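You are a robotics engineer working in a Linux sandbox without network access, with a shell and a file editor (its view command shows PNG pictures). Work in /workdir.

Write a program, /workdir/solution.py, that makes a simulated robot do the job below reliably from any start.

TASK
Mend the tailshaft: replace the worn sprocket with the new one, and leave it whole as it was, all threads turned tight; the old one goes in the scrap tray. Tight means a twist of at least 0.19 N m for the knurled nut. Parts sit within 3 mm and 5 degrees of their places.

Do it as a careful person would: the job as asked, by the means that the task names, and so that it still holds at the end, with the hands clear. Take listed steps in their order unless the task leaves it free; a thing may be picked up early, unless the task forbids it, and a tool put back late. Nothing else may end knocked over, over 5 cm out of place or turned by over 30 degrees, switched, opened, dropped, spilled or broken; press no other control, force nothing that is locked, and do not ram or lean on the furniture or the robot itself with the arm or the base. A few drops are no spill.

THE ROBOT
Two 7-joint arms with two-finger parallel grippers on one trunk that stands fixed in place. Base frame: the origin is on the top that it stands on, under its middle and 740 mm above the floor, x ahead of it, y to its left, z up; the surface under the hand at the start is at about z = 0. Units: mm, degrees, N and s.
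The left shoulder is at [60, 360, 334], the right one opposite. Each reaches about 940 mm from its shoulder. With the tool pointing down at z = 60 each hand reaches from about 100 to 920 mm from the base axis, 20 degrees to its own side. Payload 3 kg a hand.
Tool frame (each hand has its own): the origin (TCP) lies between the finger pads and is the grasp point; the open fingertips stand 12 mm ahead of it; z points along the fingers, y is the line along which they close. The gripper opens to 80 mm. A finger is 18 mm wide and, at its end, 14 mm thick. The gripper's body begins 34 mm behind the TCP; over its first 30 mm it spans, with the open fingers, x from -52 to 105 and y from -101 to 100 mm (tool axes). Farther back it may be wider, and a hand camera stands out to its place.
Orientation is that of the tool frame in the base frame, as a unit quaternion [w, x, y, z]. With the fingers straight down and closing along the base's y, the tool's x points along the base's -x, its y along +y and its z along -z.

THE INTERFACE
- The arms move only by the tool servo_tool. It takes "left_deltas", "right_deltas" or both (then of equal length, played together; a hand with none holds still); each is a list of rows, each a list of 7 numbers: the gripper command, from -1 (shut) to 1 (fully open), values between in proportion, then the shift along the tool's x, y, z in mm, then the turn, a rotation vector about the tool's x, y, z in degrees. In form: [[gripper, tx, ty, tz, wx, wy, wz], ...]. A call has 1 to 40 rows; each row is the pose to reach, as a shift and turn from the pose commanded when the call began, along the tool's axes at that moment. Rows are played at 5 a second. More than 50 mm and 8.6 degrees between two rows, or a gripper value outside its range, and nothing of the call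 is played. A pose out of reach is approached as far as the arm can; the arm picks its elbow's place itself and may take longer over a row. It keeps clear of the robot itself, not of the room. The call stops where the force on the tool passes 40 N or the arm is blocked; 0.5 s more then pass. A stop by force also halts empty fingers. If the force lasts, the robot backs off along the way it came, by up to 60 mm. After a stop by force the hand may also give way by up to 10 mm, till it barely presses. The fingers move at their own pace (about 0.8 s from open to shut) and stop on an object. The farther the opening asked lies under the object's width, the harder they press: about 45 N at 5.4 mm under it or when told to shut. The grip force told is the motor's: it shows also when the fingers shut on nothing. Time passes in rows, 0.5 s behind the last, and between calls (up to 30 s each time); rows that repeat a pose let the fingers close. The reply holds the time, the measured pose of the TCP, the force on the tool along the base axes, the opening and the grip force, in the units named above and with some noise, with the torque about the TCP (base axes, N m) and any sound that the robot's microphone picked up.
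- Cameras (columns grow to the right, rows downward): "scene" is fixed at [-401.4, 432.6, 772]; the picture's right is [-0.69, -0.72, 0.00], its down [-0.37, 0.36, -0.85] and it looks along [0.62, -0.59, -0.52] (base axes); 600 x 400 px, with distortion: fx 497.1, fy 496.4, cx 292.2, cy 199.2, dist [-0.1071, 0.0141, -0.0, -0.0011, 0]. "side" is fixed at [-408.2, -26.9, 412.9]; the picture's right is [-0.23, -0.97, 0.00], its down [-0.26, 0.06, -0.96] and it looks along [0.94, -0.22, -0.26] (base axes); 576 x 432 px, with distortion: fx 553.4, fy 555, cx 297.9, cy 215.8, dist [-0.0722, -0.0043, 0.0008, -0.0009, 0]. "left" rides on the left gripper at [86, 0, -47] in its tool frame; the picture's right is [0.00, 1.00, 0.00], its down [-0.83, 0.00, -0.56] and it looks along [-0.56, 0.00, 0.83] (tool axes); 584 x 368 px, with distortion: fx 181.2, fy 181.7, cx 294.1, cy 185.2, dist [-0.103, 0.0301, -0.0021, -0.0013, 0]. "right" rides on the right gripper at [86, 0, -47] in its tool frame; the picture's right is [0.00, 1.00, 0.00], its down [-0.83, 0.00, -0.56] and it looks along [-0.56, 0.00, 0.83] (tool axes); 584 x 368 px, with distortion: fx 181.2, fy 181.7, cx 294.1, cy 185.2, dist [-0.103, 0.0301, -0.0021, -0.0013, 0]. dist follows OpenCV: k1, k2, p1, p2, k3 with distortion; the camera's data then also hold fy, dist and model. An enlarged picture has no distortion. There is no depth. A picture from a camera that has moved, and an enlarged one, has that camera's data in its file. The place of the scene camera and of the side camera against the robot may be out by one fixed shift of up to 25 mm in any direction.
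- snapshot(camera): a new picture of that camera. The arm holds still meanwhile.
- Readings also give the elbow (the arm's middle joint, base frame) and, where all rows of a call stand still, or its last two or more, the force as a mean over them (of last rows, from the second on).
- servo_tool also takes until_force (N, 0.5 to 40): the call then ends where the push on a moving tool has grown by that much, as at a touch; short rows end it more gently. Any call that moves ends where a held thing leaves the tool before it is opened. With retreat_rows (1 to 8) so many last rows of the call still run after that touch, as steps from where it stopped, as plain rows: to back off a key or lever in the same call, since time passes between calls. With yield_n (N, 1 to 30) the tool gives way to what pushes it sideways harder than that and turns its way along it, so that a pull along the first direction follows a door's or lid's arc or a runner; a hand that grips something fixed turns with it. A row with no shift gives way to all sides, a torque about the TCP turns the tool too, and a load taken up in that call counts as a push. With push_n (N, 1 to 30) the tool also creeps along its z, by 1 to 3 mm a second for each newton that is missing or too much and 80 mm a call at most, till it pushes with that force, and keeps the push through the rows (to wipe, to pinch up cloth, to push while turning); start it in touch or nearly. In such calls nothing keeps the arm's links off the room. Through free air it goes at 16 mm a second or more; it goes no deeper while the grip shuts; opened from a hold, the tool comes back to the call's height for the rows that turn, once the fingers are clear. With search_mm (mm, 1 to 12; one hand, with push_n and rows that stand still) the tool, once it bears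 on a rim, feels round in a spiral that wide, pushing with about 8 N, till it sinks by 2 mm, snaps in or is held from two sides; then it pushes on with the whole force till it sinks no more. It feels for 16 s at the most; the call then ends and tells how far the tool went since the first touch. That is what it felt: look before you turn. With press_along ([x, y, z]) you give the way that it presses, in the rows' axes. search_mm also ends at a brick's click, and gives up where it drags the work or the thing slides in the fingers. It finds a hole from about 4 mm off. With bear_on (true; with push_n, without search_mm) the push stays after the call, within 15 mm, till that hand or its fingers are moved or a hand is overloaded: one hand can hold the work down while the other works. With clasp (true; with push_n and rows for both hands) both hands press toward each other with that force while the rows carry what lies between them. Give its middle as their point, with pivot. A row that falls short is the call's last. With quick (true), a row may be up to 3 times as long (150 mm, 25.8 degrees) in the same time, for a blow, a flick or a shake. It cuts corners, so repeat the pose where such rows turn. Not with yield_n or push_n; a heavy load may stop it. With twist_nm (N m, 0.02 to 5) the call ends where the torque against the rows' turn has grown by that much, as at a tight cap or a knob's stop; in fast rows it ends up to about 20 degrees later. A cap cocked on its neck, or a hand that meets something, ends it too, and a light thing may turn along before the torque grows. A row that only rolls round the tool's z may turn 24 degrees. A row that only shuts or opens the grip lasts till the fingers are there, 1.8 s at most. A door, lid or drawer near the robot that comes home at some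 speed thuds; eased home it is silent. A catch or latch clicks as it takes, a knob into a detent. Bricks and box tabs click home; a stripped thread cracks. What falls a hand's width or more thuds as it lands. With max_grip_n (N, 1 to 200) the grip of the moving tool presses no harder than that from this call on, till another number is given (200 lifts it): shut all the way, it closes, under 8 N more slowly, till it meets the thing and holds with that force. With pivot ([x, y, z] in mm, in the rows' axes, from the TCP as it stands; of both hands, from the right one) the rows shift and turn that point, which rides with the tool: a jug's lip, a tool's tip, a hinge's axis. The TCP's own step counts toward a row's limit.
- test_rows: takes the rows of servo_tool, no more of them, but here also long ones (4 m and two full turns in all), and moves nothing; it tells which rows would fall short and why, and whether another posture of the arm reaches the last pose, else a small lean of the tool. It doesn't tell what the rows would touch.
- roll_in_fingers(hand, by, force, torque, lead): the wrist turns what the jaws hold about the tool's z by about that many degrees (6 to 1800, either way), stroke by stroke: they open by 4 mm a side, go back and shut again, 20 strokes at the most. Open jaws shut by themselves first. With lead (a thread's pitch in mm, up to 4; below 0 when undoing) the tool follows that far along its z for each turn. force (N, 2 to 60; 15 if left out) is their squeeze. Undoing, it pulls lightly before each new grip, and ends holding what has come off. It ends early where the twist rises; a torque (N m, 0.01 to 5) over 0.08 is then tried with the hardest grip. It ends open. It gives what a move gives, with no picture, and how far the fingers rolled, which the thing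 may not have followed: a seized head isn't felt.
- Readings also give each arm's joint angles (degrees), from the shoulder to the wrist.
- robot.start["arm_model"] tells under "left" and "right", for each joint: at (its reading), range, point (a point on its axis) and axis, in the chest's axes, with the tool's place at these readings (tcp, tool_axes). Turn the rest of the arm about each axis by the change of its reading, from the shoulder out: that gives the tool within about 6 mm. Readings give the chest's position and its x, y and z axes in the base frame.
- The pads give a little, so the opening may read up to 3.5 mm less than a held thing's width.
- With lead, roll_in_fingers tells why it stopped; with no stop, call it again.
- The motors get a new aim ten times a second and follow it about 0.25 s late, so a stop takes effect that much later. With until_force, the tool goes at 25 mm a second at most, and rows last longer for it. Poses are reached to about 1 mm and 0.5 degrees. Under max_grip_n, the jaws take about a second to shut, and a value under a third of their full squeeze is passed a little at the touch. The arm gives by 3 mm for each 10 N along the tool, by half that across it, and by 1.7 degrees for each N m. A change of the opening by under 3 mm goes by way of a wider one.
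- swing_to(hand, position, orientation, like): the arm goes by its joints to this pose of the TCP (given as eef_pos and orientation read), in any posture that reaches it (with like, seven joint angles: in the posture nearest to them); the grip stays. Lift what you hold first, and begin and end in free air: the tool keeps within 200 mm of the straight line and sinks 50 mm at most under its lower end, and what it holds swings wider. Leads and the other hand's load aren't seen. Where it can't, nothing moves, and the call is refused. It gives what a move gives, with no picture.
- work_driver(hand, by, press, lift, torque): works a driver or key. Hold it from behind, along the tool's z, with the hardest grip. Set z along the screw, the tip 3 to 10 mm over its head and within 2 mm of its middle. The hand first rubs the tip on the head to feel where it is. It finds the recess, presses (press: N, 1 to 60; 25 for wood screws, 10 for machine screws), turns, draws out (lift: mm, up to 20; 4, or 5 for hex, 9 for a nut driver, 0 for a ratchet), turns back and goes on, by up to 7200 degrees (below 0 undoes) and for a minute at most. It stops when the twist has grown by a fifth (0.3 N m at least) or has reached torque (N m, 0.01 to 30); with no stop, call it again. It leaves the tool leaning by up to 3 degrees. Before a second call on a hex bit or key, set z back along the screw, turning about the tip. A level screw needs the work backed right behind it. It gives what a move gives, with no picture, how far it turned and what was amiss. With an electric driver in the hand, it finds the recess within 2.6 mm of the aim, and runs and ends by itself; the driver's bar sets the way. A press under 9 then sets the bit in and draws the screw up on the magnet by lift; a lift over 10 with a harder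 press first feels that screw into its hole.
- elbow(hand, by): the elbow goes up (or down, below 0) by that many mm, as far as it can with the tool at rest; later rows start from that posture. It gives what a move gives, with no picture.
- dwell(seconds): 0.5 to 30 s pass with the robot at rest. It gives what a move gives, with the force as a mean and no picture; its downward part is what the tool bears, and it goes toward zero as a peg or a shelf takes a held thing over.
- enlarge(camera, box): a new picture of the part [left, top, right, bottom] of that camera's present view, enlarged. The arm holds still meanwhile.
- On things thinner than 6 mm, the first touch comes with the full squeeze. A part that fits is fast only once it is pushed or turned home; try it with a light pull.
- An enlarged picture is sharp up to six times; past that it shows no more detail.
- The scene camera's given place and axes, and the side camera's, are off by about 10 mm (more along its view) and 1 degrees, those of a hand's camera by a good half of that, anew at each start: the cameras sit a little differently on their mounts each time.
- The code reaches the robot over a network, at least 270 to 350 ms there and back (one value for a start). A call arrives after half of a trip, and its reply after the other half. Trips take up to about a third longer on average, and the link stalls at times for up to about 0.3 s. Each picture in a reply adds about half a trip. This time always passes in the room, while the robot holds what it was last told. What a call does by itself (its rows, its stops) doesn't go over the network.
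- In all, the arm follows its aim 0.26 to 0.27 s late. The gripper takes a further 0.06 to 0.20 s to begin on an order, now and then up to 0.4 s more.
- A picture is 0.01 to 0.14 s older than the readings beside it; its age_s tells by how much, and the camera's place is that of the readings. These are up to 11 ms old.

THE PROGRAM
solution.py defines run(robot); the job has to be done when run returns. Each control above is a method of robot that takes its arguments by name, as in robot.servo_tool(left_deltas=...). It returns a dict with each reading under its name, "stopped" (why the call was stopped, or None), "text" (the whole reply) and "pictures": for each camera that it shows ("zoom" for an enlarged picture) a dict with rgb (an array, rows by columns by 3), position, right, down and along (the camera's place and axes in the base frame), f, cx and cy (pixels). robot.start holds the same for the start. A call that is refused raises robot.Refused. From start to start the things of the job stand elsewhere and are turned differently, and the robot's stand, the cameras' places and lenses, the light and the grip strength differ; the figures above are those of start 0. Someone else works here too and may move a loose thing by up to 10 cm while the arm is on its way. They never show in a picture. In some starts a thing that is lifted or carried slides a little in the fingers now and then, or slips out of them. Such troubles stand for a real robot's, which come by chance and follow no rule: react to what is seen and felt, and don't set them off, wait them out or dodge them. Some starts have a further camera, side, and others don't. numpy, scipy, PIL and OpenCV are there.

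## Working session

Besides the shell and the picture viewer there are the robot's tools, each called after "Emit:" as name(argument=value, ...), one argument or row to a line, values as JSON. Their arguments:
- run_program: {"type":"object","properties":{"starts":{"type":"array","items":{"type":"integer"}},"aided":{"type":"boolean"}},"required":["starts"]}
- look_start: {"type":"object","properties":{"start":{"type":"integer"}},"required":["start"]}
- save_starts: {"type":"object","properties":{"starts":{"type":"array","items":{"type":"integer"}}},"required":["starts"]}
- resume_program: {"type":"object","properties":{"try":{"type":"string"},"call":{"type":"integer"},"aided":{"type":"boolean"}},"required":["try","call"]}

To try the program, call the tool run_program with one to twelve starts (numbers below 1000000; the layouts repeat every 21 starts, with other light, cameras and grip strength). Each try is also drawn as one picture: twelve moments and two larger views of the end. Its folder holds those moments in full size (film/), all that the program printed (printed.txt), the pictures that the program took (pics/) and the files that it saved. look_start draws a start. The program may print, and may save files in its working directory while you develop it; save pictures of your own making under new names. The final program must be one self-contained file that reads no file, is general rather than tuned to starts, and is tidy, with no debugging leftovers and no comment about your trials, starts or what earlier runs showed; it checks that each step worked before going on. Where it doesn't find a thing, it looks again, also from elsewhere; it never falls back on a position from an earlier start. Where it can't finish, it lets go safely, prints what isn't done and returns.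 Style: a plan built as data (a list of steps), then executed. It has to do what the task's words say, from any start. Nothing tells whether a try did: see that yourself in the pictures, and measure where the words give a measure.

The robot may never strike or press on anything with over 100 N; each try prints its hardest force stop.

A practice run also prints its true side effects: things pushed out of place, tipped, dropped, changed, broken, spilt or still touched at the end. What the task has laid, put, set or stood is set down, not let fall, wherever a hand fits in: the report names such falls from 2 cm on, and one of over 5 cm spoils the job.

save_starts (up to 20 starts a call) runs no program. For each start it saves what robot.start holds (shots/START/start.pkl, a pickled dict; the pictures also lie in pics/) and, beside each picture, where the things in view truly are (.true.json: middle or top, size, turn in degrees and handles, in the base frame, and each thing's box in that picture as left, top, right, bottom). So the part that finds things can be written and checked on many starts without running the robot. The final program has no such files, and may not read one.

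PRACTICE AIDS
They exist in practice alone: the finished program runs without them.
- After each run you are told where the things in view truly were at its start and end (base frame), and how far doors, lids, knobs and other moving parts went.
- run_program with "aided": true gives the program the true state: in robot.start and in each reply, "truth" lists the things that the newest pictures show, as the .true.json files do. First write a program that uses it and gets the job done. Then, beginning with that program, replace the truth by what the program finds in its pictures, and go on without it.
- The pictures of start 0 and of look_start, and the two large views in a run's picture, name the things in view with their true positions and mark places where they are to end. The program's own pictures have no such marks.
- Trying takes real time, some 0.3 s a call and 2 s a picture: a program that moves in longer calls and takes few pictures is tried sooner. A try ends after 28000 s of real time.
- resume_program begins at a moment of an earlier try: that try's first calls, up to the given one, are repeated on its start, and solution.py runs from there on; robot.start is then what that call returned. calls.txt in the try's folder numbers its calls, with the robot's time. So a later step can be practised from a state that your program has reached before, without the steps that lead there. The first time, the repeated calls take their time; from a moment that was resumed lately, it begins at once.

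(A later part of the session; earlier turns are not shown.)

```bash
cd /workdir && cat src/60_vision.py
```

```text
# ---------------------------------------------------------------- pictures

def circle(radius, z, count=24):
    return np.column_stack([radius * heading(np.arange(count) * 360 / count), np.full(count, z)])


def patch(xs, ys, z):
    return np.array([[x, y, z] for x in xs for y in ys], float)


def round_edge(radius, z, count):
    """An outline: rows of a point on an edge and of the way that the edge runs there."""
    return np.hstack([circle(radius, z, count), circle(1, 0, count)[:, [1, 0, 2]] * [-1, 1, 0]])


def straight_edges(start, end, z, count, copies):
    """The outline of a straight edge and of its copies round the middle."""
    start, way = np.array([*start, z], float), np.array([*np.subtract(end, start), 0], float)
    turns = np.outer(np.arange(copies), [0, 0, 360 / copies])
    points = from_local(start + np.outer((np.arange(count) + 0.5) / count, way), turns)
    ways = from_local(np.tile(way / np.linalg.norm(way), (count, 1)), turns)
    return np.concatenate([points, ways], 2).reshape(-1, 6)


def rings_of(name):
    """The round edges of a part's upper faces."""
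    part = PARTS[name]
    if name in (WORN, NEW):
        return round_edge(HUB_RADIUS, part.height, 24)
    inner = [(part.bore, 32)] * (not part.square) + [(10.1, 24), (14.7, 24)] * (name == BEARING)
    return np.vstack([round_edge(radius, part.height, count) for radius, count in inner + [(part.radius - 0.4, 48)]])


def outline_of(name):
    """The edges of a thing's upper faces."""
    if name == SHAFT:
        return np.vstack([straight_edges((-48, 35), (48, 35), PLATE_TOP, 20, 2),
                          straight_edges((50, -33), (50, 33), PLATE_TOP, 12, 2),
                          straight_edges((53, 12), (73, 12), 5, 4, 2), straight_edges((53, -12), (73, -12), 5, 4, 2)])
    part, edges = PARTS[name], [rings_of(name)]
    if part.square:
        edges += [straight_edges((part.bore, -8), (part.bore, 8), part.height, 8, 4)]
    if name in (WORN, NEW):
        edges += [straight_edges((30.5, 4.9 * side), (34.5, 2.4 * side), TEETH_TOP, 2, 12) for side in (1, -1)]
    return np.vstack(edges)


def tipped(face, part, angle, yaw=0.0):
    """The outline of a face when the part is tipped by an angle toward the yaw, with its rim on the bench."""
    turn = Rotation.from_euler("yz", [angle, yaw], degrees=True)
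    middle = heading(abs(angle)) @ [part.height / 2, part.radius] * UP
    return np.hstack([turn.apply(face[:, :3] - part.height / 2 * UP) + middle, turn.apply(face[:, 3:])])


def lies_of(name):
    """How a loose part may lie: each way with its outline, and a weight for how well that fits.

    On edge, its top faces away from its x. The nut's boss is a faint edge, and so counts for more.
    """
    part, lies, faces = PARTS[name], [(UPRIGHT, outline_of(name), 1.0)], [rings_of(name)]
    if name == NUT:
        faces.append(np.vstack([round_edge(part.bore, part.height, 32), round_edge(BOSS_RADIUS, part.height, 32),
                                round_edge(part.radius - 0.4, part.height - BOSS_HEIGHT, 48)]))
        lies.append((UPSIDE_DOWN, faces[1], 1.25))
    lies += [(ON_EDGE, tipped(face, part, angle), 0.85) for face, angle in zip(faces, (-90, 90))]
    if name not in (WORN, NEW):
        lies += [(LEANING, tipped(face, part, 27, yaw), 0.8) for face in faces for yaw in range(0, 360, 45)]
    return lies


def paint_of(name):
    """How a thing looks from afar: rows of a colour, its weight and the points that have it."""
    if name == SHAFT:
        return [("brown", 1.0, circle(31, 58, 12)), ("green", 1.0, circle(23, 78, 8)),
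                ("ground", -0.5, circle(20, 40, 4)), ("ground", 0.2, circle(95, 0, 8))]
    if name == TRAY:
        def frame(a, b, z):
            return np.vstack([patch(np.linspace(-a, a, 5), (-b, b), z), patch((-a, a), (-b / 2, 0, b / 2), z)])
        return [("red", 0.3, frame(45, 32, TRAY_FLOOR)), ("red", 0.7, frame(69, 54, TRAY_RIM)),
                ("red", -0.7, frame(83, 68, TRAY_RIM))]
    if name == LEAFLET:
        xs, (front, ridge, _) = np.linspace(-1, 1, 7) * (LEAFLET_HALF - 8), LEAFLET_SECTION
        face = np.vstack([patch(xs, [y], z) for y, z in front + np.outer((0.04, 0.35, 0.65, 0.96), ridge - front)])
        round_it = np.vstack([patch(xs, [front[0] - 12], 0), patch(xs[[0, -1]] * 1.1, (-90, -50), 0)])
        return [("pale", 0.6, face), ("ground", -1.5, face), ("ground", 0.4, round_it)]
    part = PARTS[name]
    top = circle(0.75 * part.radius, TEETH_TOP if name in (WORN, NEW) else part.height, 8)
    ring = circle(part.radius + 9 + 0.4 * part.height, 0, 12)
    own = {NEW: "pale", WORN: "brown", COLLAR: "brown"}.get(name, "thing")
    return [(own, 0.3, top), ("thing", 0.7, top), ("thing", -1.0, ring)]


def lattice(spans, step):
    axes = [np.arange(-round(span / step), round(span / step) + 1) * step for span in spans]
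    return np.stack(np.meshgrid(*axes, indexing="ij"), -1).reshape(-1, len(spans))


class View:
    """A picture, with its camera's place put right by mount (shift, turn), and the balls that hide things."""

    def __init__(self, picture, mount, screens):
        self.picture, self.screens = picture, screens
        self.size = np.array(picture["rgb"].shape[1::-1])
        self.focus = np.array([picture["f"], picture.get("fy") or picture["f"]])
        self.middle = np.array([picture["cx"], picture["cy"]])
        self.distortion = np.zeros(5) if picture.get("dist") is None else np.array(picture["dist"], float)
        axes = np.column_stack([picture[key] for key in ("right", "down", "along")])
        self.position = picture["position"] + axes @ mount[:3]
        self.axes = axes @ Rotation.from_rotvec(mount[3:], degrees=True).as_matrix()

    def pixels(self, points):
        local = (points - self.position) @ self.axes
        x, y = (local[..., k] / np.maximum(local[..., 2], 1) for k in (0, 1))
        if self.distortion.any():
            k1, k2, p1, p2, k3 = self.distortion
            r2 = x * x + y * y
            gain = 1 + r2 * (k1 + r2 * (k2 + r2 * k3)) + 2 * (p1 * y + p2 * x)
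            x, y = x * gain + p2 * r2, y * gain + p1 * r2
        return np.stack([x, y], -1) * self.focus + self.middle

    def unscreened(self, points):
        sight, centres = points - self.position, self.screens[:, :3] - self.position
        length = np.linalg.norm(sight, axis=1, keepdims=True)
        ahead = sight / length @ centres.T
        nearest = np.clip(ahead, 0, length)
        return ((centres ** 2).sum(1) + nearest * (nearest - 2 * ahead) > self.screens[:, 3] ** 2).all(1)

    def sees(self, points):
        pixels = self.pixels(points)
        return ((pixels > 2) & (pixels < self.size - 3)).all(1) & self.unscreened(points)

    @cached_property
    def colours(self):
        """Masks of a wide picture, with a blank border. Colours are taken relative to the blue bench."""
        grid = np.mgrid[:self.size[1]:4, :self.size[0]:4][::-1].reshape(2, -1).T + 1.5
        lens = np.array([[self.focus[0], 0, self.middle[0]], [0, self.focus[1], self.middle[1]], [0, 0, 1]])
        flat = cv2.undistortPoints(grid[:, None], lens, self.distortion)[:, 0]
        rays = np.column_stack([flat, np.ones(len(flat))]) @ self.axes.T
        useful = self.unscreened(self.position + 2000 * rays) & (rays[:, 2] < -0.25 * np.linalg.norm(rays, axis=1))
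        useful &= grid[:, 1] < 0.85 * self.size[1]  # the gripper's body fills the rest
        useful = useful.reshape(-(-self.size[1] // 4), -1).repeat(4, 0).repeat(4, 1)[:self.size[1], :self.size[0]]
        r, g, b = np.moveaxis(np.log(cv2.GaussianBlur(self.picture["rgb"].astype(np.float32), (0, 0), 0.6) + 4), 2, 0)
        tones = np.dstack([b - r, g - (r + b) / 2, (r + g + b) / 3])
        blue = tones[useful & (np.abs(tones[..., 1] + 0.01) < 0.08) & (tones[..., 2] > 3.7) & (tones[..., 0] > 0.1)]
        if len(blue) < 2000:
            blue, useful = np.zeros((1, 3)), useful & False
        bench = np.median(blue[blue[:, 0] >= np.percentile(blue[:, 0], 90) - 0.12], axis=0)
        cool, green, light = np.moveaxis(tones - bench, 2, 0)
        red = (cool < -0.6) & (green < -0.13)
        masks = {"any": useful, "red": red, "brown": (cool < -0.55) & (green > -0.06),
                 "green": (green > 0.09) & (cool < -0.12),
                 "ground": red | (cool > -0.15) & (cool < 0.25) & (np.abs(green) < 0.07) & (light > -1),
                 "pale": (cool < -0.2) & (cool > -0.6) & (np.abs(green - 0.04) < 0.08) & (light > 0.1)}
        masks["thing"] = ~masks["ground"]
        return {name: np.pad(mask & useful, 1) for name, mask in masks.items()}

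    def coloured(self, points, *names):
        columns, rows = np.moveaxis(np.clip(self.pixels(points) + 1.5, 0, self.size + 1).astype(int), -1, 0)
        return [self.colours[name][rows, columns] for name in names]

    def edges(self, blur):
        """For each pixel, how clearly an edge runs through it, as a vector at twice the edge's angle."""
        image = cv2.GaussianBlur(np.log(self.picture["rgb"].astype(np.float32) + 12), (0, 0), blur)
        dx, dy = (cv2.Sobel(image, -1, *order) * blur / 8 for order in ((1, 0), (0, 1)))
        xx, yy, xy = (dx * dx).sum(2), (dy * dy).sum(2), (dx * dy).sum(2)
        strongest = cv2.dilate(xx + yy, np.ones((2 * int(1.2 * blur + 0.5) + 1,) * 2))
        return np.dstack([yy - xx, -2 * xy]) / (strongest + 0.03 ** 2)[..., None]

    def edge_scores(self, edges, outline, places):
        """How well the outline follows the edges at each place; it counts for less where it shows as a mere line."""
        at, ahead = (self.pixels(placed(points, places))
                     for points in (outline[:, :3], outline[:, :3] + 0.2 * outline[:, 3:]))
        dx, dy = np.moveaxis(ahead - at, -1, 0)
        ways = np.array([dx * dx - dy * dy, 2 * dx * dy]) / (dx * dx + dy * dy)
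        found = np.moveaxis(cv2.remap(edges, at.astype(np.float32), None, cv2.INTER_LINEAR), -1, 0)
        return (found * ways).sum(0).mean(1) * np.minimum(1, 2.5 * (1 - np.hypot(*ways.mean(2))))

    def match(self, outline, place, reach, turn=0.0, depth=0.0):
        """The place (x, y, z, yaw) near the given one where the outline fits best, and how well (0 to 1).

        It may shift level by reach, turn by turn, and seem nearer or farther by the share depth.
        """
        seen = self.sees(placed(outline[:, :3], place))
        if seen.mean() < 0.5:
            return place, 0.0
        size, outline, level = np.hypot(*outline[:, :2].T).max(), outline[seen], place[2]
        spans = np.array([reach, reach, depth * size, np.radians(turn) * size])
        for step in (max(1.0, size / 22), 0.5, 0.15):
            sight = place[:3] + outline[:, 2].mean() * UP - self.position
            moves = np.array([[1, 0, 0, 0], [0, 1, 0, 0], [*(sight / size), 0], [0, 0, 0, np.degrees(1 / size)]])
            edges = self.edges(max(0.9, max(0.9 * step, 0.4) * self.focus[0] / (sight @ self.axes[:, 2])))
            places = place + lattice(spans, step) @ moves
            scores = np.concatenate([self.edge_scores(edges, outline, some)
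                                     for some in np.array_split(places, 1 + len(places) // 2000)])
            place, spans = places[np.argmax(scores)], np.minimum(spans, 1.2 * step)
        sight = place[:3] + outline[:, 2].mean() * UP - self.position
        return place + np.append(sight, 0) * (level - place[2]) / sight[2], scores.max()


def likeness(views, paint, places):
    """How well a paint fits the wide views at each of the places (x, y, yaw)."""
    scores = np.zeros(len(places))
    for some in np.array_split(np.arange(len(places)), 1 + len(places) // 3000):
        for colour, weight, points in paint:
            spots = from_local(points, places[some])
            hits, seen = sum(np.sum(view.coloured(spots, colour, "any"), -1) for view in views)
            scores[some] += weight * hits / (seen + 0.15 * len(points))
    return scores


def peaks(places, scores, count, apart, turn):
    """The indices of the best places, leaving out those near a better one."""
    order, chosen = np.argsort(-scores), []
    while len(order) and len(chosen) < count:
        chosen.append(order[0])
        dx, dy, dyaw = (places[order] - places[order[0]]).T
        order = order[(np.hypot(dx, dy) > apart) | (np.abs(wrap(dyaw)) > turn)]
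    return chosen


def sightings(views, name, area, step, period=0.0):
    """The places (x, y, z, yaw) on the area's cells that look most like a thing, each with its score."""
    paint, cells = paint_of(name), int(step / CELL)
    size = max(np.hypot(*points[:, :2].T).max() for _, _, points in paint)
    turn = np.degrees(step / size) if period else 0.0
    yaws = np.arange(0, period, 1.5 * turn) if period else [0.0]
    spots = GRID[::cells, ::cells][area[::cells, ::cells]]
    if not len(spots):
        return []
    places = np.column_stack([np.repeat(spots, len(yaws), 0), np.tile(yaws, len(spots))])
    places = places[peaks(places, likeness(views, paint, places), 40, 2.2 * step, 2 * turn)]
    for share in (1.0, 0.4):
        tries = places[:, None] + lattice([1, 1, bool(period)], 0.5) * [step, step, turn] * share
        scores = likeness(views, paint, tries.reshape(-1, 3)).reshape(len(places), -1)
        best = scores >= scores.max(1, keepdims=True) - 0.01
        places, scores = (tries * best[..., None]).sum(1) / best.sum(1, keepdims=True), scores.max(1)
    return [(np.insert(places[i], 2, 0), scores[i]) for i in peaks(places, scores, 5, 0.7 * size, 180)]


def fit_mount(sights, centre):
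    """A camera's error on its mount, from views of one point; also that point and the worst miss."""
    def misses(values):
        mount, point, result = values[:6], np.append(values[6:], centre[2]), []
        for view, seen_at in sights:
            true = View(view.picture, mount, view.screens)
            mm_a_pixel = np.linalg.norm(point - true.position) / true.focus
            result.append((true.pixels(point) - view.pixels(seen_at)) * mm_a_pixel)
        return np.array(result)

    def residuals(values):
        return np.concatenate([misses(values).ravel() / 0.2, values[:3] / 4, values[3:6] / 0.5])

    values = optimize.least_squares(residuals, np.append(np.zeros(6), centre[:2]), diff_step=1e-4).x
    return values[:6], values[6:], np.abs(misses(values)).max()
```

```bash
cd /workdir && cat src/70_worker.py
```

```text
# ---------------------------------------------------------------- getting about and finding things

# turn: the part's yaw less the hand's azimuth.
Hold = namedtuple("Hold", "name hand grasp turn")
Fit = namedtuple("Fit", "quality place lie")
FAINT_MATCH, CLEAR_MATCH, SURE_MATCH = 0.25, 0.33, 0.5
LIKELY = {SHAFT: 0.45, TRAY: 0.6, LEAFLET: 0.6}


def poses_at(spots, z, azimuths, tilt):
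    return np.array([[x, y, z, azimuth, tilt] for x, y in spots for azimuth in azimuths], float)


def survey_poses():
    """Sets of high poses for each hand; a picture is taken from one pose of each set."""
    inner, outer = [(240, 190), (290, 190), (240, 250)], [(300, 310), (220, 380), (340, 380)]
    for spots, azimuths, tilt in ((inner, (180, 160, 200), 34), (inner + outer, (180, 150, 210), 0),
                                  (outer, (120, 140, 220, 240), 34), (inner, (90, 120, 240, 270), 25),
                                  ([(100, 190), (140, 230), (60, 170)], (90, 135, 180, 225, 270), 34)):
        for hand, side in zip(HANDS, (1, -1)):
            yield hand, poses_at(spots, 440, azimuths, tilt) * [1, side, 1, side, 1]


class Worker:
    """Moves the arms about, and finds things with the cameras on the hands."""

    def __init__(self, robot):
        self.arms = Arms(robot)
        self.room = Room({hand: self.arms.joints(hand) for hand in HANDS})
        self.planner = Planner(self.room, self.arms)
        self.first_pictures = {hand: (robot.start["pictures"][hand], self.arms.place(hand)) for hand in HANDS}
        self.mounts, self.hold, self.hand = {}, None, HANDS[0]

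    def balls(self, hand):
        balls = tool_balls(self.arms.width(hand))
        if self.hold and self.hold.hand == hand:
            return np.vstack([balls, part_balls(self.hold.name, self.hold.grasp.tilt, grip_offset(self.hold.grasp))])
        return balls

    def check_hold(self):
        if self.hold and self.arms.width(self.hold.hand) < self.hold.grasp.width - 12:
            name, position = self.hold.name, self.arms.place(self.hold.hand)[0]
            self.hold, self.room.places[name] = None, np.array([*position[:2], 0, 0])
            self.room.lost.add(name)
            self.room.unfelt[name] = [PARTS[NUT].seat] * (name == NUT)
            raise Trouble(f"the {name} has left the fingers")

    def swing(self, hand, joints, pose=None):
        """Go to a posture by a clear route; False if there is none, or the robot does not follow it."""
        for attempt in range(3):
            routes = list(islice(self.planner.routes(hand, joints, self.balls(hand)), attempt + 1))
            if not routes:
                break
            with suppress(Refusal):
                arrived = all(self.arms.swing(hand, q, pose if q is routes[-1][-1] else None) for q in routes[-1])
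                self.check_hold()
                if arrived or self.arms.reply["stopped"]:
                    return arrived
        return False

    def retire(self, hand):
        rest = self.planner.rest.get(hand)
        if rest is not None and np.abs(self.arms.joints(hand) - rest).max() > 15 and not self.swing(hand, rest):
            raise Trouble(f"the {hand} arm found no way to its rest")

    def carry(self, stance):
        """Take the held part level, low and slowly to over a stance, as far as that goes."""
        poses, stop = self.planner.level_way(stance, self.balls(stance.hand)), None
        with suppress(Refusal):
            while len(poses) and not stop:
                stop, poses = self.arms.play(stance.hand, poses[:24]), poses[24:]
        self.check_hold()

    def approach(self, stance):
        """Go to the top of a stance's upright line; a stance that the robot cannot take is struck off."""
        self.retire(other(stance.hand))
        self.hand = stance.hand
        if self.hold:
            self.carry(stance)
        if (self.swing(stance.hand, stance.joints, raised(stance.pose, stance.rise))
                and (not stance.rise or self.arms.can_sink(stance.hand, stance.pose[2]))):
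            return True
        self.planner.refused.append(stance)
        return False

    def look_from(self, hand, poses):
        return any(self.approach(stance) for stance in self.planner.stances(hand, poses, 0, self.balls(hand))[:4])

    def view_of(self, hand, picture):
        screens = [MAST_BALLS]
        for each in HANDS:
            centres = arm_centres(each, self.arms.joints(each))
            screens.append(np.column_stack([centres, ARM_RADII + 12])[:-8 if each == hand else None])
        balls = self.balls(hand)
        balls = balls[np.linalg.norm(balls[:, :3] - CAMERA_AT, axis=1) > 45]
        screens.append(np.column_stack([tool_centres(*self.arms.place(hand), balls), balls[:, 3] + 2]))
        return View(picture, self.mounts.get(hand, np.zeros(6)), np.vstack(screens))

    def wide(self, hand):
        return self.view_of(hand, self.arms.call("snapshot", camera=hand)["pictures"][hand])

    def foreseen(self, hand):
        """The wide view that the hand's camera has now, without taking the picture."""
        picture, (first_position, first_axes) = self.first_pictures[hand]
        position, axes = self.arms.place(hand)
        turn = axes @ first_axes.T
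        moved = {key: turn @ picture[key] for key in ("right", "down", "along")}
        return self.view_of(hand, {**picture, **moved,
                                   "position": position + turn @ (picture["position"] - first_position)})

    def close_up(self, hand, points, margin):
        """An enlarged view of the points; None if they are out of sight."""
        view = self.foreseen(hand)
        if view.sees(points).mean() < 0.7:
            return None
        pixels = view.pixels((points[:, None] + circle(margin + 3, 0, 8)).reshape(-1, 3))
        low, high = pixels.min(0), pixels.max(0)
        half = view.size / 2 * np.clip(((high - low) / view.size).max(), 1 / 6, 0.95)
        middle = np.clip((low + high) / 2, half, view.size - half)
        box = np.concatenate([middle - half, middle + half]).round().astype(int).tolist()
        return self.view_of(hand, self.arms.call("enlarge", camera=hand, box=box)["pictures"]["zoom"])

    def depth_doubt(self, hand):
        return 0.03 if hand in self.mounts else 0.07

    def sight(self, hand, name, place, reach, turn=0.0):
        """A close view of an upright thing, and the place near the given one at which it shows; else None."""
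        outline = outline_of(name)
        view = self.close_up(hand, placed(outline[:, :3], place), reach)
        found, quality = view.match(outline, place, reach, turn, self.depth_doubt(hand)) if view else (None, 0)
        return (view, found) if quality > CLEAR_MATCH else None

    def best_fit(self, hand, name, place, reach):
        """How and where near a place a loose part most likely lies, by a close picture."""
        points = np.vstack([outline_of(name)[:, :3], 2 * PARTS[name].radius * UP])
        view = self.close_up(hand, placed(points, place), reach)
        best, top = Fit(0.0, place, UPRIGHT), 0.0
        for lie, outline, weight in lies_of(name) if view else []:
            if lie in (ON_EDGE, LEANING) and top > 0.55 or lie == LEANING and top < 0.2:
                break
            guess, turn = place, 45.0 * (PARTS[name].square and lie == UPRIGHT)
            if lie == ON_EDGE:
                facing_camera = bearing_of((view.position - place[:3]) * outline[:, 0].mean())
                guess, turn = np.append(place[:3], facing_camera), 70.0
            found, quality = view.match(outline, guess, reach, turn, self.depth_doubt(hand))
            score = quality * weight * (1.1 if lie == self.room.lies[name] else 1.0)
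            if score > top:
                best, top = Fit(quality * min(weight, 1.0), found, lie), score
        return best

    def accept(self, name, fit):
        """Note where and how a part lies if the fit is clear, else that it is lost; gives which."""
        if fit.quality <= CLEAR_MATCH:
            self.room.lost.add(name)
            return False
        self.room.places[name], self.room.lies[name] = fit.place, fit.lie
        self.room.lost.discard(name)
        return True

    def likely_places(self, views, name, area):
        step, period = {LEAFLET: (20, 360), TRAY: (15, 180)}.get(name, (CELL, 0))
        return [place for place, score in sightings(views, name, area, step, period)
                if score > LIKELY.get(name, 0.4)]

    def survey(self):
        """Find the shaft, the new sprocket, the tray, and what stands in the way."""
        room, views = self.room, []

        def take_in(view):
            views.append(view)
            room.add_view(view.coloured(cells_at(0), "ground")[0])

        for hand in HANDS:
            take_in(self.view_of(hand, self.first_pictures[hand][0]))
        for hand, poses in survey_poses():
            if not self.look_from(hand, poses):
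                continue
            take_in(self.wide(hand))
            if len(views) < 4:
                continue
            self.take_stock(views)
            if {SHAFT, NEW, TRAY} <= set(room.places) and (room.leaflet is not None or len(views) > 5):
                return
        missing = [name for name in (SHAFT, NEW, TRAY) if name not in room.places]
        if missing:
            raise Trouble("no picture shows the " + " or the ".join(missing))

    def take_stock(self, views):
        room = self.room
        hidden = (room.off_bench < -40) & ~room.seen_low & (room.under_robot > 70)
        for place in self.likely_places(views, LEAFLET, hidden)[:1]:
            room.leaflet = place[[0, 1, 3]]
            room.add_view(room.seen_low)
        for place in self.likely_places(views, TRAY, room.off_bench < 0)[:1]:
            room.places[TRAY] = place
        for name, top in ((SHAFT, NUT), (NEW, NEW)):
            for place in [] if name in room.places else self.likely_places(views, name, room.vacant(name)):
                place[2] = PARTS[top].seat if name == SHAFT else 0
                hands = sorted(HANDS, key=lambda hand: np.linalg.norm(self.foreseen(hand).position - place[:3]))
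                sights = (self.sight(hand, top, place, 22, 45.0 * PARTS[top].square) for hand in hands)
                seen = next(filter(None, sights), None)
                if seen:
                    room.places[name] = seen[1]
                    break
        if SHAFT in room.places and NUT not in room.places:
            room.set_shaft(room.places[SHAFT][:2], 0.0)

    def calibrate(self, hand, name):
        """Find how the hand's camera sits, from views of a part from several sides; gives the part's place."""
        place, top, sights, used = self.room.places[name].copy(), PARTS[name].height * UP, [], []
        for tilt, height in ((30, 120), (45, 45), (0, 45), (0, 45), (45, 45), (20, 60), (0, 70), (35, 80)):
            poses = poses_at([place[:2]], place[2] + top[2] + height, range(0, 360, 15), tilt)
            stances = self.planner.stances(hand, poses, 0, self.balls(hand))
            earlier = [azimuth for each, azimuth in used if each == tilt]
            stances.sort(key=lambda s: s.cost - 0.2 * min([150, *np.abs(wrap(s.pose[3] - earlier))]))
            stance = next((stance for stance in stances[:3] if self.approach(stance)), None)
            if stance is None:
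                continue
            self.arms.call("dwell", seconds=0.5)
            seen = self.sight(hand, name, place, 18, 45.0 * PARTS[name].square)
            if seen:
                used.append((tilt, stance.pose[3]))
                sights.append((seen[0], seen[1][:3] + top))
                mount, place[:2], miss = fit_mount(sights, place[:3] + top)
                if len(sights) >= 5 and miss < 0.8:
                    self.mounts[hand] = mount
                    return np.append(place[:3], seen[1][3])
        raise Trouble(f"the views of the {name} from the {hand} hand do not agree")

    def find_on_shaft(self, hand, name):
        """Whether a picture shows a part on the shaft, home or caught higher up."""
        part, shaft, outline = PARTS[name], self.room.places[SHAFT], outline_of(name)
        places = [shaft + [0, 0, height, 0] for height in (part.seat, snag_of(name), SHAFT_TOP)]
        view = self.close_up(hand, np.vstack([placed(outline[:, :3], place) for place in places]), 3)
        screens, fits = view and view.screens, [(shaft, 0.0)]
        for place in places if view else []:
            if np.isclose(place[2], self.room.unfelt.get(name, [])).any():
                continue
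            stem = [[*shaft[:2], z, 7.5] for z in np.arange(place[2] + part.height + 8, SHAFT_TOP, 4)]
            view.screens = np.vstack([screens] + stem)
            fits.append(view.match(outline, place, 2, 45.0 * part.square))
        place, quality = max(fits, key=lambda fit: fit[1])
        return self.accept(name, Fit(quality, np.array([*shaft[:2], *place[2:]]), UPRIGHT))

    def find_tray(self, view):
        """Whether a wide view shows the tray near where it last stood."""
        near = np.hypot(*np.moveaxis(GRID - self.room.places[TRAY][:2], -1, 0)) < 200
        for place in self.likely_places([view], TRAY, near)[:1]:
            if view.sees(placed(circle(70, TRAY_RIM), place)).mean() > 0.7:
                self.room.places[TRAY] = place
                return True
        return False

    def find_about(self, hand, name):
        """Whether a wide picture and close ones show a loose part; faint signs of it are looked at from above."""
        room, part, view, signs = self.room, PARTS[name], self.wide(hand), []
        view.screens = np.vstack([view.screens, room.stack_balls()])
        self.find_tray(view)
        in_sight = distance_from(~view.coloured(cells_at(part.height), "any")[0]) > part.radius / 2
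        places = self.likely_places([view], name, room.vacant(name) & in_sight)
        for place in sorted(places, key=lambda place: np.hypot(*(place - room.places[name])[:2])):
            place[2] = TRAY_FLOOR * room.in_tray(place)
            signs.append(self.best_fit(hand, name, place, 14))
            if signs[-1].quality > SURE_MATCH:
                return self.accept(name, signs[-1])
        signs.sort(key=lambda sign: -sign.quality)
        for place in [sign.place for sign in signs[:2] if sign.quality > FAINT_MATCH]:
            poses = [poses_at([place[:2]], z, range(0, 360, 30), tilt) for z, tilt in ((110, 25), (200, 30))]
            if (any(self.look_from(each, some) for some in poses for each in (hand, other(hand)))
                    and self.accept(name, self.best_fit(self.hand, name, place, 18))):
                return True
        return False

    def lookouts(self, last):
        """Hands and sets of poses from which to seek a thing: here, over its last place, and all over the bench."""
        yield self.hand, None
        spots = last + np.vstack([[0, 0], 60 * heading(np.arange(0, 360, 90))])
        for z, azimuths in ((230, (180, 210, 150)), (300, (90, 120, 60)), (300, (270, 240, 300))):
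            yield self.hand, poses_at(spots, z, azimuths, 30)
        yield from survey_poses()
        spots = GRID[::60, ::60][self.room.off_bench[::60, ::60] < -60]
        for spot in sorted(spots[np.hypot(*spots.T) > 400], key=lambda spot: np.hypot(*(spot - last))):
            yield HANDS[int(spot[1] < 0)], poses_at([spot], 330, range(0, 360, 30), 30)

    def search(self, name):
        """Look for a thing that is not where it was thought to be."""
        last = self.room.places[name][:2]
        by_shaft = np.hypot(*(last - self.room.places[SHAFT][:2])) < 30
        for hand, poses in self.lookouts(last):
            if poses is not None and not self.look_from(hand, poses):
                continue
            if name == TRAY:
                found = self.find_tray(self.wide(hand))
            else:
                found = by_shaft and self.find_on_shaft(hand, name) or self.find_about(hand, name)
            if found:
                return
        raise Lost(f"no picture shows the {name}")
```

```bash
cd /workdir && cat src/80_job.py
```

```text
# ---------------------------------------------------------------- the job

GRIP, TWIST = 30.0, 0.3
NUT_GRASP = grasps_of(NUT)[0]
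NUT_TCP = -grip_offset(NUT_GRASP)[2]  # how far the TCP is over the nut's underside
NUT_OPENING = 48.0
MOST_SLIDE = 11.0  # how far a part may have sunk in the fingers and still be held


class Mender(Worker):
    """Carries out the steps of the plan."""

    def __init__(self, robot):
        super().__init__(robot)
        self.main = None  # the hand that works at the shaft
        self.tray_stayed = False

    def get_ready(self):
        """Choose the hand for the shaft, put the other away, and measure the shaft closely."""
        room, shaft = self.room, self.room.places[SHAFT][:2]
        for hand in HANDS:
            work = [[*shaft, 200], [*shaft, 450], [*(shaft + BASE[other(hand)][:2]) / 2, 550],
                    [*room.places[TRAY][:2], 300], [*room.places[NEW][:2], 300]]
            self.planner.choose_rest(hand, np.array(work))
        rolls = [self.planner.roll(hand, [*shaft, PARTS[NUT].seat + NUT_TCP], 30)[0] for hand in HANDS]
        if not any(rolls):
            raise Trouble("neither hand has room to turn the nut")
        self.main = min(filter(None, rolls), key=lambda stance: stance.cost).hand
        shaft = self.calibrate(self.main, NUT)[:2]
        for tilt, z in ((34, 260), (45, 230), (20, 300), (0, 280)):
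            if self.look_from(self.main, poses_at([shaft], z, range(0, 360, 30), tilt)):
                seen = self.sight(self.main, SHAFT, np.array([*shaft, 0, 0]), 1.5, 90)
                if seen:
                    room.lost.add(NEW)  # it was only seen from afar
                    return room.set_shaft(shaft, seen[1][3])
        raise Trouble("no picture shows how the shaft's foot is turned")

    def rise_from(self, place):
        if self.room.at_shaft(place):
            return SHAFT_TOP + 16 - place[2]
        return 50.0 if self.room.in_tray(place) else 40.0

    def stances_at(self, hand, name, grasp, place, period):
        """Stances in which the hand has a part at a place, in steps of period from the place's yaw."""
        room, at_shaft = self.room, self.room.at_shaft(place)
        if at_shaft and (not grasp.fits_shaft or name == NUT and hand != self.main):
            return []
        poses = holding_poses(place, place[3] + np.arange(0, 360, period), grasp.tilt, grip_offset(grasp))
        return self.planner.stances(hand, poses, self.rise_from(place), tool_balls(opening_for(grasp)),
                                    [name] + room.stack() * at_shaft)

    def nut_stance(self, height):
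        """The stance for turning the nut, and half the angle of a stroke."""
        position = [*self.room.places[SHAFT][:2], height + NUT_TCP]
        return self.planner.roll(self.main, position, SHAFT_TOP + 16 - height)

    def no_room(self, purpose):
        """A trouble to raise; the next try may take refused stances again, and go nearer to the light leaflet."""
        self.planner.refused.clear()
        self.room.leaflet_margin = max(self.room.leaflet_margin - 6, -3)
        return Trouble(f"there is no room to {purpose}")

    def hand_cost(self, hand):
        return 0 if hand == self.main else 20

    def next_holds(self, name):
        """A few holds by which a part could go on from the bench to where it belongs."""
        holds = (Hold(name, hand, grasp, 0.0) for hand in (self.main, other(self.main)) for grasp in grasps_of(name))
        return list(islice((hold for hold in holds if self.delivery(hold, TRAY if name == WORN else SHAFT)), 3))

    def onward_cost(self, holds, place):
        """How hard it would be to take a part from a place by one of these holds, however it is turned."""
        cost = 150
        for name, hand, grasp, _ in holds:
            stances = self.stances_at(hand, name, grasp, place, 15) if cost > 25 else []
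            if len(stances) > 2:
                cost = min(cost, 0.7 * stances[2].cost + self.hand_cost(hand))
        return cost

    def delivery(self, hold, goal):
        """The best stance in which to let go of a held part at its goal, and its place then; or None."""
        room, (name, hand, grasp, turn), period = self.room, hold, 15
        if goal == SHAFT:
            places = [(room.places[SHAFT] + [0, 0, THREAD_START if name == NUT else PARTS[name].seat, -turn], 0)]
            period = 90 if PARTS[name].square else period
        elif goal == TRAY:
            spots = from_local(patch((0, 20, -20), [0], TRAY_FLOOR), room.places[TRAY][[0, 1, 3]])
            places, period = [(np.append(spot, 0), 1.5 * rank) for rank, spot in enumerate(spots)], 5
        else:
            places = islice(room.free_spots(name, hand), 60)
        best, next_holds = None, self.next_holds(name) if goal == BENCH else None
        for place, handicap in places:
            if best and best[0].cost < 14 + handicap:
                break
            stances = self.stances_at(hand, name, grasp, place, period)
            if stances:
                cost = stances[0].cost + handicap + (self.onward_cost(next_holds, place) if next_holds else 0)
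                if best is None or cost < best[0].cost:
                    best = stances[0]._replace(cost=cost), np.append(place[:3], stances[0].pose[3] + turn)
        return best

    def best_grasp(self, name, goal, detour):
        """How to take a part: the hold, the stance, and whether that hold gets it to its goal."""
        place, lie, ways = self.room.places[name], self.room.lies[name], []
        for hand in (self.main, other(self.main)):
            for rank, grasp in enumerate(grasps_of(name, lie)):
                handicap = self.hand_cost(hand) + 2 * rank + 300 * bool(grasp.beyond)
                if ways and (lie != UPRIGHT or min(way[0] for way in ways) < 25 + handicap):
                    break
                keyed = goal == SHAFT and grasp.fits_shaft and PARTS[name].square
                for stance in self.stances_at(hand, name, grasp, place, grasp.period)[:4 if keyed else 1]:
                    hold = Hold(name, hand, grasp, place[3] - stance.pose[3])
                    onward = None if grasp.landing else self.delivery(hold, goal)
                    cost = handicap + stance.cost + (onward[0].cost if onward else detour)
                    ways.append((cost, hold, stance, bool(onward)))
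        if not ways:
            self.room.lost.add(name)
            raise self.no_room(f"take the {name}")
        return min(ways, key=lambda way: way[0])[1:]

    def slide(self, hand, z, force, gentle=0.0):
        """Go straight up or down to a height, stopping at a touch; gives how far short the hand ended."""
        self.arms.send(hand, *self.arms.upright_line(hand, z, 10, gentle), until_force=force)
        self.check_hold()
        return abs(self.arms.pose(hand)[2] - z)

    def lower(self, stance, force):
        """Lower the held part till it touches; gives how far over the stance's height that was."""
        self.slide(stance.hand, stance.pose[2] - 3, force, gentle=10)
        return self.arms.pose(stance.hand)[2] - stance.pose[2]

    def grip(self, hold, force=GRIP, way_there=()):
        """Go through the poses on the way there with the jaws open, and shut them on the part."""
        room, (name, hand, grasp, _) = self.room, hold
        poses = [*way_there] or [self.arms.aimed(hand)]
        self.arms.play(hand, np.array(poses + poses[-1:]), [self.arms.opening[hand]] * len(poses) + [0],
                       max_grip_n=force)
        width = self.arms.width(hand)
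        if width < grasp.width - 9:
            room.lost.add(name)
            room.unfelt.setdefault(name, []).append(room.places[name][2])
        if not -5 < width - grasp.width < 3:
            raise Trouble(f"the jaws closed to {width:.0f} mm on the {name}")
        self.hold = hold
        room.unfelt.pop(name, None)

    def lift(self, stance):
        hand, top = stance.hand, stance.pose[2] + stance.rise
        for _ in range(3):
            if self.slide(hand, top, 15) < 5:
                del self.room.places[self.hold.name]
                return
            self.arms.stay(hand, 4, yield_n=1.5)
        raise Trouble(f"the {self.hold.name} does not lift off")

    def let_go(self, stance, place):
        hold, self.hold = self.hold, None
        self.room.places[hold.name] = place
        self.arms.set_jaws(hold.hand, opening_for(hold.grasp))
        self.slide(hold.hand, stance.pose[2] + stance.rise, 10)

    def calibrate_on_a_part(self, hand):
        """Calibrate a hand's camera on the loose part that it can best get round."""
        room = self.room

        def views_of(name):
            poses = poses_at([room.places[name][:2]], 75, range(0, 360, 20), 0)
            return len(self.planner.stances(hand, poses, 0, self.balls(hand))) - 20 * (name in room.lost)

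        loose = [name for name in PARTS if not room.on_shaft(name) and room.lies[name] == UPRIGHT]
        name = max(loose or [NUT], key=views_of)
        room.lost.add(name)
        room.places[name] = self.calibrate(hand, name)
        room.lost.discard(name)

    def pick(self, hold, stance):
        """Take a part up; False if the plan for it has to be made anew."""
        room, arms, (name, hand, grasp, _), pose = self.room, self.arms, hold, stance.pose
        if hand not in self.mounts:
            self.calibrate_on_a_part(hand)
            return False
        if not self.approach(stance):
            return False
        arms.set_jaws(hand, opening_for(grasp))
        if not room.on_shaft(name) and room.lies[name] != ON_EDGE:
            last, lie = room.places[name], room.lies[name]
            if not self.accept(name, self.best_fit(hand, name, last, 12)):
                return False
            found = room.places[name]
            turned_by = wrap(found[3] - last[3], 90)
            if np.hypot(*(found - last)[:2]) > 3 or abs(turned_by) > 4 or room.lies[name] != lie:
                return False
            pose = holding_poses(found, pose[3] + turned_by, grasp.tilt, grip_offset(grasp))[0]
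        line = [raised(pose, stance.rise - down) for down in np.linspace(0, stance.rise, 2 + int(stance.rise // 10))]
        arms.play(hand, np.array(line), until_force=5)
        if arms.pose(hand)[2] - pose[2] > 2.5:
            self.planner.refused.append(stance)
            raise Trouble(f"the hand met something on its way down to the {name}")
        self.grip(hold)
        self.lift(stance)
        self.hold = hold._replace(grasp=grasp.landing or grasp)
        return True

    def set_down(self, goal):
        """Lay the held part on the bench or in the tray; it stays held if the place turns out not to do."""
        room, hold = self.room, self.hold
        stance, place = self.delivery(hold, goal) or (None, None)
        if stance is None:
            raise self.no_room(f"lay the {hold.name} down")
        if not self.approach(stance) or goal == TRAY and not self.tray_is_there():
            return
        if self.lower(stance, 3) > 7 + 10 * len(room.taken):
            room.taken.append(place[:2])
            self.slide(hold.hand, stance.pose[2] + stance.rise, 10)
            return
        room.taken.clear()
        self.let_go(stance, place)
        if goal == TRAY or room.lies[hold.name] != UPRIGHT:
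            self.confirm(hold.name)

    def tray_is_there(self):
        """Whether the tray shows under the held part, or did just now from farther off; else it is sought."""
        last, just_seen, self.tray_stayed = self.room.places[TRAY], self.tray_stayed, False
        if just_seen or likeness([self.wide(self.hand)], paint_of(TRAY), last[None, [0, 1, 3]])[0] > LIKELY[TRAY]:
            return True
        self.search(TRAY)
        self.tray_stayed = np.hypot(*(self.room.places[TRAY] - last)[:2]) < 15
        return False

    def confirm(self, name):
        """Look whether a part that was just let go lies where it should."""
        if self.room.on_shaft(name):
            self.find_on_shaft(self.hand, name)
        else:
            self.accept(name, self.best_fit(self.hand, name, self.room.places[name], 14))

    def feel_in(self, hand, reach=4):
        """Feel round for the way on, and push the held part in as far as it goes."""
        self.arms.stay(hand, 2, push_n=8, search_mm=reach, press_along=(-UP @ self.arms.aim[hand][1]).tolist())
        self.check_hold()

    def wriggle(self, hand):
        """Turn the held part to and fro under a light push, to bring its square onto the shaft's."""
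        pose, offset = self.arms.aimed(hand), grip_offset(self.hold.grasp)
        middle = pose[:3] + from_local(offset[None], (0, 0, pose[3]))[0]
        poses = holding_poses(middle, pose[3] + 7 * np.sin(np.linspace(0, 2 * np.pi, 25)), pose[4], offset)
        self.arms.play(hand, poses, push_n=4, press_along=(-UP @ tool_axes(pose)).tolist(), twist_nm=0.3)
        self.check_hold()

    def slide_on(self):
        """Put the held part over the shaft and down to its seat."""
        hold, hand = self.hold, self.hold.hand
        stance, place = self.delivery(hold, SHAFT) or (None, None)
        if stance is None:
            raise self.no_room(f"fit the {hold.name}")
        if not self.approach(stance):
            return
        over, caught = self.lower(stance, 4), np.clip(snag_of(hold.name) - place[2] - 2, 4.5, MOST_SLIDE)
        for count, reach in enumerate((4, 7, 4)):
            if over < (caught if count else 2):
                break
            if count == 2 and PARTS[hold.name].square:
                self.wriggle(hand)
            self.feel_in(hand, reach)
            over = self.lower(stance, 4)
        if over > MOST_SLIDE:
            raise Trouble(f"the {hold.name} does not go down the shaft")
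        self.let_go(stance, place)
        if abs(over) > 2:
            self.confirm(hold.name)

    def rolling(self, stance, angle, z=None):
        """Poses that bring the upright hand to the height z and roll it to an angle from the stance's."""
        pose = self.arms.aimed(stance.hand)
        start = wrap(pose[3] - stance.pose[3])
        angles = np.linspace(start, angle, 1 + int(np.ceil(abs(angle - start) / 23.9)))
        rolls = [[*stance.pose[:2], pose[2] if z is None else z, stance.pose[3] + a, 0] for a in angles]
        return np.vstack([pose, rolls])

    def grip_nut(self, stance, angle, height, force):
        """Roll the open hand to an angle, and grip the nut whose underside is at that height."""
        self.hold, self.arms.opening[stance.hand] = None, NUT_OPENING
        self.grip(Hold(NUT, stance.hand, NUT_GRASP, 0.0), force, self.rolling(stance, angle, height + NUT_TCP))

    def turn_nut(self, stance, angle, z=None, **options):
        return self.arms.play(stance.hand, self.rolling(stance, angle, z)[1:], **options)

    def nut_is_free(self, hand):
        """Whether the gripped nut follows a light pull."""
        z = self.arms.pose(hand)[2]
        self.slide(hand, z + 5, 4)
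        return self.arms.pose(hand)[2] > z + 1.5

    def go_to_nut(self, height):
        for _ in range(6):
            stance, half = self.nut_stance(height)
            if stance is None:
                break
            if self.approach(stance):
                return stance, half
        raise self.no_room("turn the nut")

    def reach_nut(self, height):
        stance, half = self.go_to_nut(height)
        self.arms.set_jaws(stance.hand, NUT_OPENING)
        if self.slide(stance.hand, stance.pose[2], 5) > 2.5:
            raise Trouble("the hand met something on its way down to the nut")
        return stance, half

    def unscrew(self):
        """Run the nut up its thread under a light pull, and lift it off."""
        height = min(self.room.places[NUT][2], THREAD_START)
        stance, half = self.reach_nut(height)
        travel = PITCH * half / 180
        for count in range(int(2 * (THREAD_START - PARTS[NUT].seat) / travel)):
            back = min(20, half) * (height == THREAD_START)  # there it may stick till it is turned in a little
            self.grip_nut(stance, back - half, height, 45 if count < 2 else GRIP)
            if back:
                self.turn_nut(stance, -half)
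            height = self.room.places[NUT][2] = min(height + travel, THREAD_START)
            near_top = height > THREAD_START - 1
            self.turn_nut(stance, half, height + NUT_TCP + 1.5 * near_top, **({"twist_nm": 0.15} if back else {}))
            if near_top and self.nut_is_free(stance.hand):
                return self.lift(stance)
        raise Trouble("the nut does not come off its thread")

    def start_nut(self):
        """Put the held nut on the shaft and turn it till its thread holds."""
        stance, half = self.go_to_nut(THREAD_START)
        hand = stance.hand
        for _ in range(3):
            self.arms.play(hand, self.rolling(stance, half))
            if self.lower(stance, 3) > 2:
                self.feel_in(hand)
            self.arms.play(hand, self.rolling(stance, -half), push_n=4)
            self.check_hold()
            height = self.arms.pose(hand)[2] - NUT_TCP
            if not self.nut_is_free(hand):
                return self.let_go(stance, self.room.places[SHAFT] + [0, 0, min(height, THREAD_START - 0.3), 0])
            self.slide(hand, stance.pose[2] + 10, 10)
        raise Trouble("the nut's thread does not take")

    def tighten(self):
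        """Run the nut down, turn it tight, and see that it is on its seat."""
        self.bring(NUT, SHAFT)
        place, seat = self.room.places[NUT], PARTS[NUT].seat
        stance, half = self.reach_nut(place[2])
        hand, travel, twisted = stance.hand, PITCH * half / 180, None
        while place[2] - travel > seat + 0.2 and not twisted:
            self.grip_nut(stance, half, place[2] - travel / 2, 12)
            twisted = self.turn_nut(stance, -half, twist_nm=0.12)
            place[2] -= travel
        self.hold, angle = None, min(2 * half, 150)
        for _ in range(int((place[2] - seat + 3 * PITCH) / travel)):
            self.arms.opening[hand] = NUT_OPENING
            self.arms.play(hand, self.rolling(stance, half, place[2] + NUT_TCP))
            if "twist" in (self.arms.twist(hand, angle, TWIST) or ""):
                break
            place[2] = max(place[2] - PITCH * angle / 360, seat)
        else:
            raise Trouble("the nut turns on and does not get tight")
        self.slide(hand, stance.pose[2] + stance.rise, 10)
        self.search(NUT)
        if self.room.places[NUT][2] > seat + 1:
            self.bring(NUT, BENCH)
            raise Trouble("the nut got tight above its seat")

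    def is_at(self, name, goal):
        room = self.room
        if name in room.lost or name not in room.places:
            return False
        place = room.places[name]
        if goal == SHAFT:
            highest = THREAD_START if name == NUT else PARTS[name].seat + 1
            return room.at_shaft(place) and place[2] < highest and name not in room.unfelt
        if goal == TRAY:
            return room.in_tray(place)
        return room.lies[name] == UPRIGHT and not room.in_tray(place) and not room.at_shaft(place)

    def recover(self):
        """After a trouble: get the hand clear, with its part if that is loose, and doubt what lay near."""
        room, arms, hand = self.room, self.arms, self.hand
        here = arms.pose(hand)
        if self.hold and self.hold.name in room.places:
            room.lost.add(self.hold.name)
            self.hold = None
        if not self.hold:
            arms.set_jaws(hand, arms.width(hand) + 16 if arms.width(hand) > 15 else 50)
        near = [name for name, place in room.places.items() if np.hypot(*(place[:2] - here[:2])) < 30]
        top = SHAFT_TOP + 60 if SHAFT in near else 90
        if here[2] < top:
            self.slide(hand, top, 20)
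        room.lost.update(name for name in near if name in PARTS and not room.on_shaft(name))

    def bring(self, name, goal):
        """Get a part to its goal, by way of the bench where one hold won't do."""
        room, detour, target = self.room, 45, BENCH
        for _ in range(24):
            if self.hold and target != SHAFT:
                self.set_down(target)
            elif self.hold:
                self.start_nut() if name == NUT else self.slide_on()
            elif name in room.lost:
                self.search(name)
            elif self.is_at(name, goal):
                return
            elif name == NUT and room.on_shaft(NUT):
                self.unscrew()
            else:
                hold, stance, direct = self.best_grasp(name, goal, detour)
                if self.pick(hold, stance):
                    target, detour = (goal, detour) if direct else (BENCH, 2 * detour)
        raise Trouble(f"the {name} did not get there")

    def make_sure(self, name, goal):
        """Look whether a part is still at its goal, and bring it back if it is not."""
        if not self.hold:
            self.search(name)
        self.bring(name, goal)

    def carry_out(self, step):
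        """Do a step, and again after a mishap."""
        self.room.leaflet_margin = LEAFLET_MARGIN
        for tries_left in reversed(range(step.tries)):
            try:
                return step.action(self, *step.arguments)
            except Trouble as trouble:
                if not tries_left or isinstance(trouble, Lost):
                    raise
                print(f"Trying again, as {trouble}.")
                with suppress(Trouble):
                    self.recover()

    def stand_clear(self):
        """Lay down what is still held, and take both hands away from the work."""
        if self.hold or self.main:
            with suppress(Trouble):
                if self.hold:
                    self.recover()
                for _ in range(5):
                    if self.hold:
                        self.set_down(BENCH)
        for hand in (self.hand, other(self.hand)):
            with suppress(Trouble):
                self.retire(hand)


Step = namedtuple("Step", "text action arguments tries")
OVER_SPROCKET = (NUT, COLLAR, BEARING, SLEEVE, DISC)
PLAN = [
    Step("find the things", Mender.survey, (), 2),
    Step("measure the shaft", Mender.get_ready, (), 2),
    *(Step(f"take the {name} off", Mender.bring, (name, BENCH), 7) for name in OVER_SPROCKET),
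    Step(f"lay the {WORN} in the {TRAY}", Mender.bring, (WORN, TRAY), 7),
    *(Step(f"put the {name} on", Mender.bring, (name, SHAFT), 7) for name in (NEW, *reversed(OVER_SPROCKET))),
    Step(f"tighten the {NUT}", Mender.tighten, (), 4),
    Step(f"see that the {WORN} still lies in the {TRAY}", Mender.make_sure, (WORN, TRAY), 3),
]


def run(robot):
    mender = Mender(robot)
    for index, step in enumerate(PLAN):
        try:
            mender.carry_out(step)
        except Trouble as trouble:
            print(f"Stopped, as {trouble}. Not done: " + "; ".join(left.text for left in PLAN[index:]) + ".")
            break
    else:
        print("The tailshaft is mended.")
    mender.stand_clear()
```

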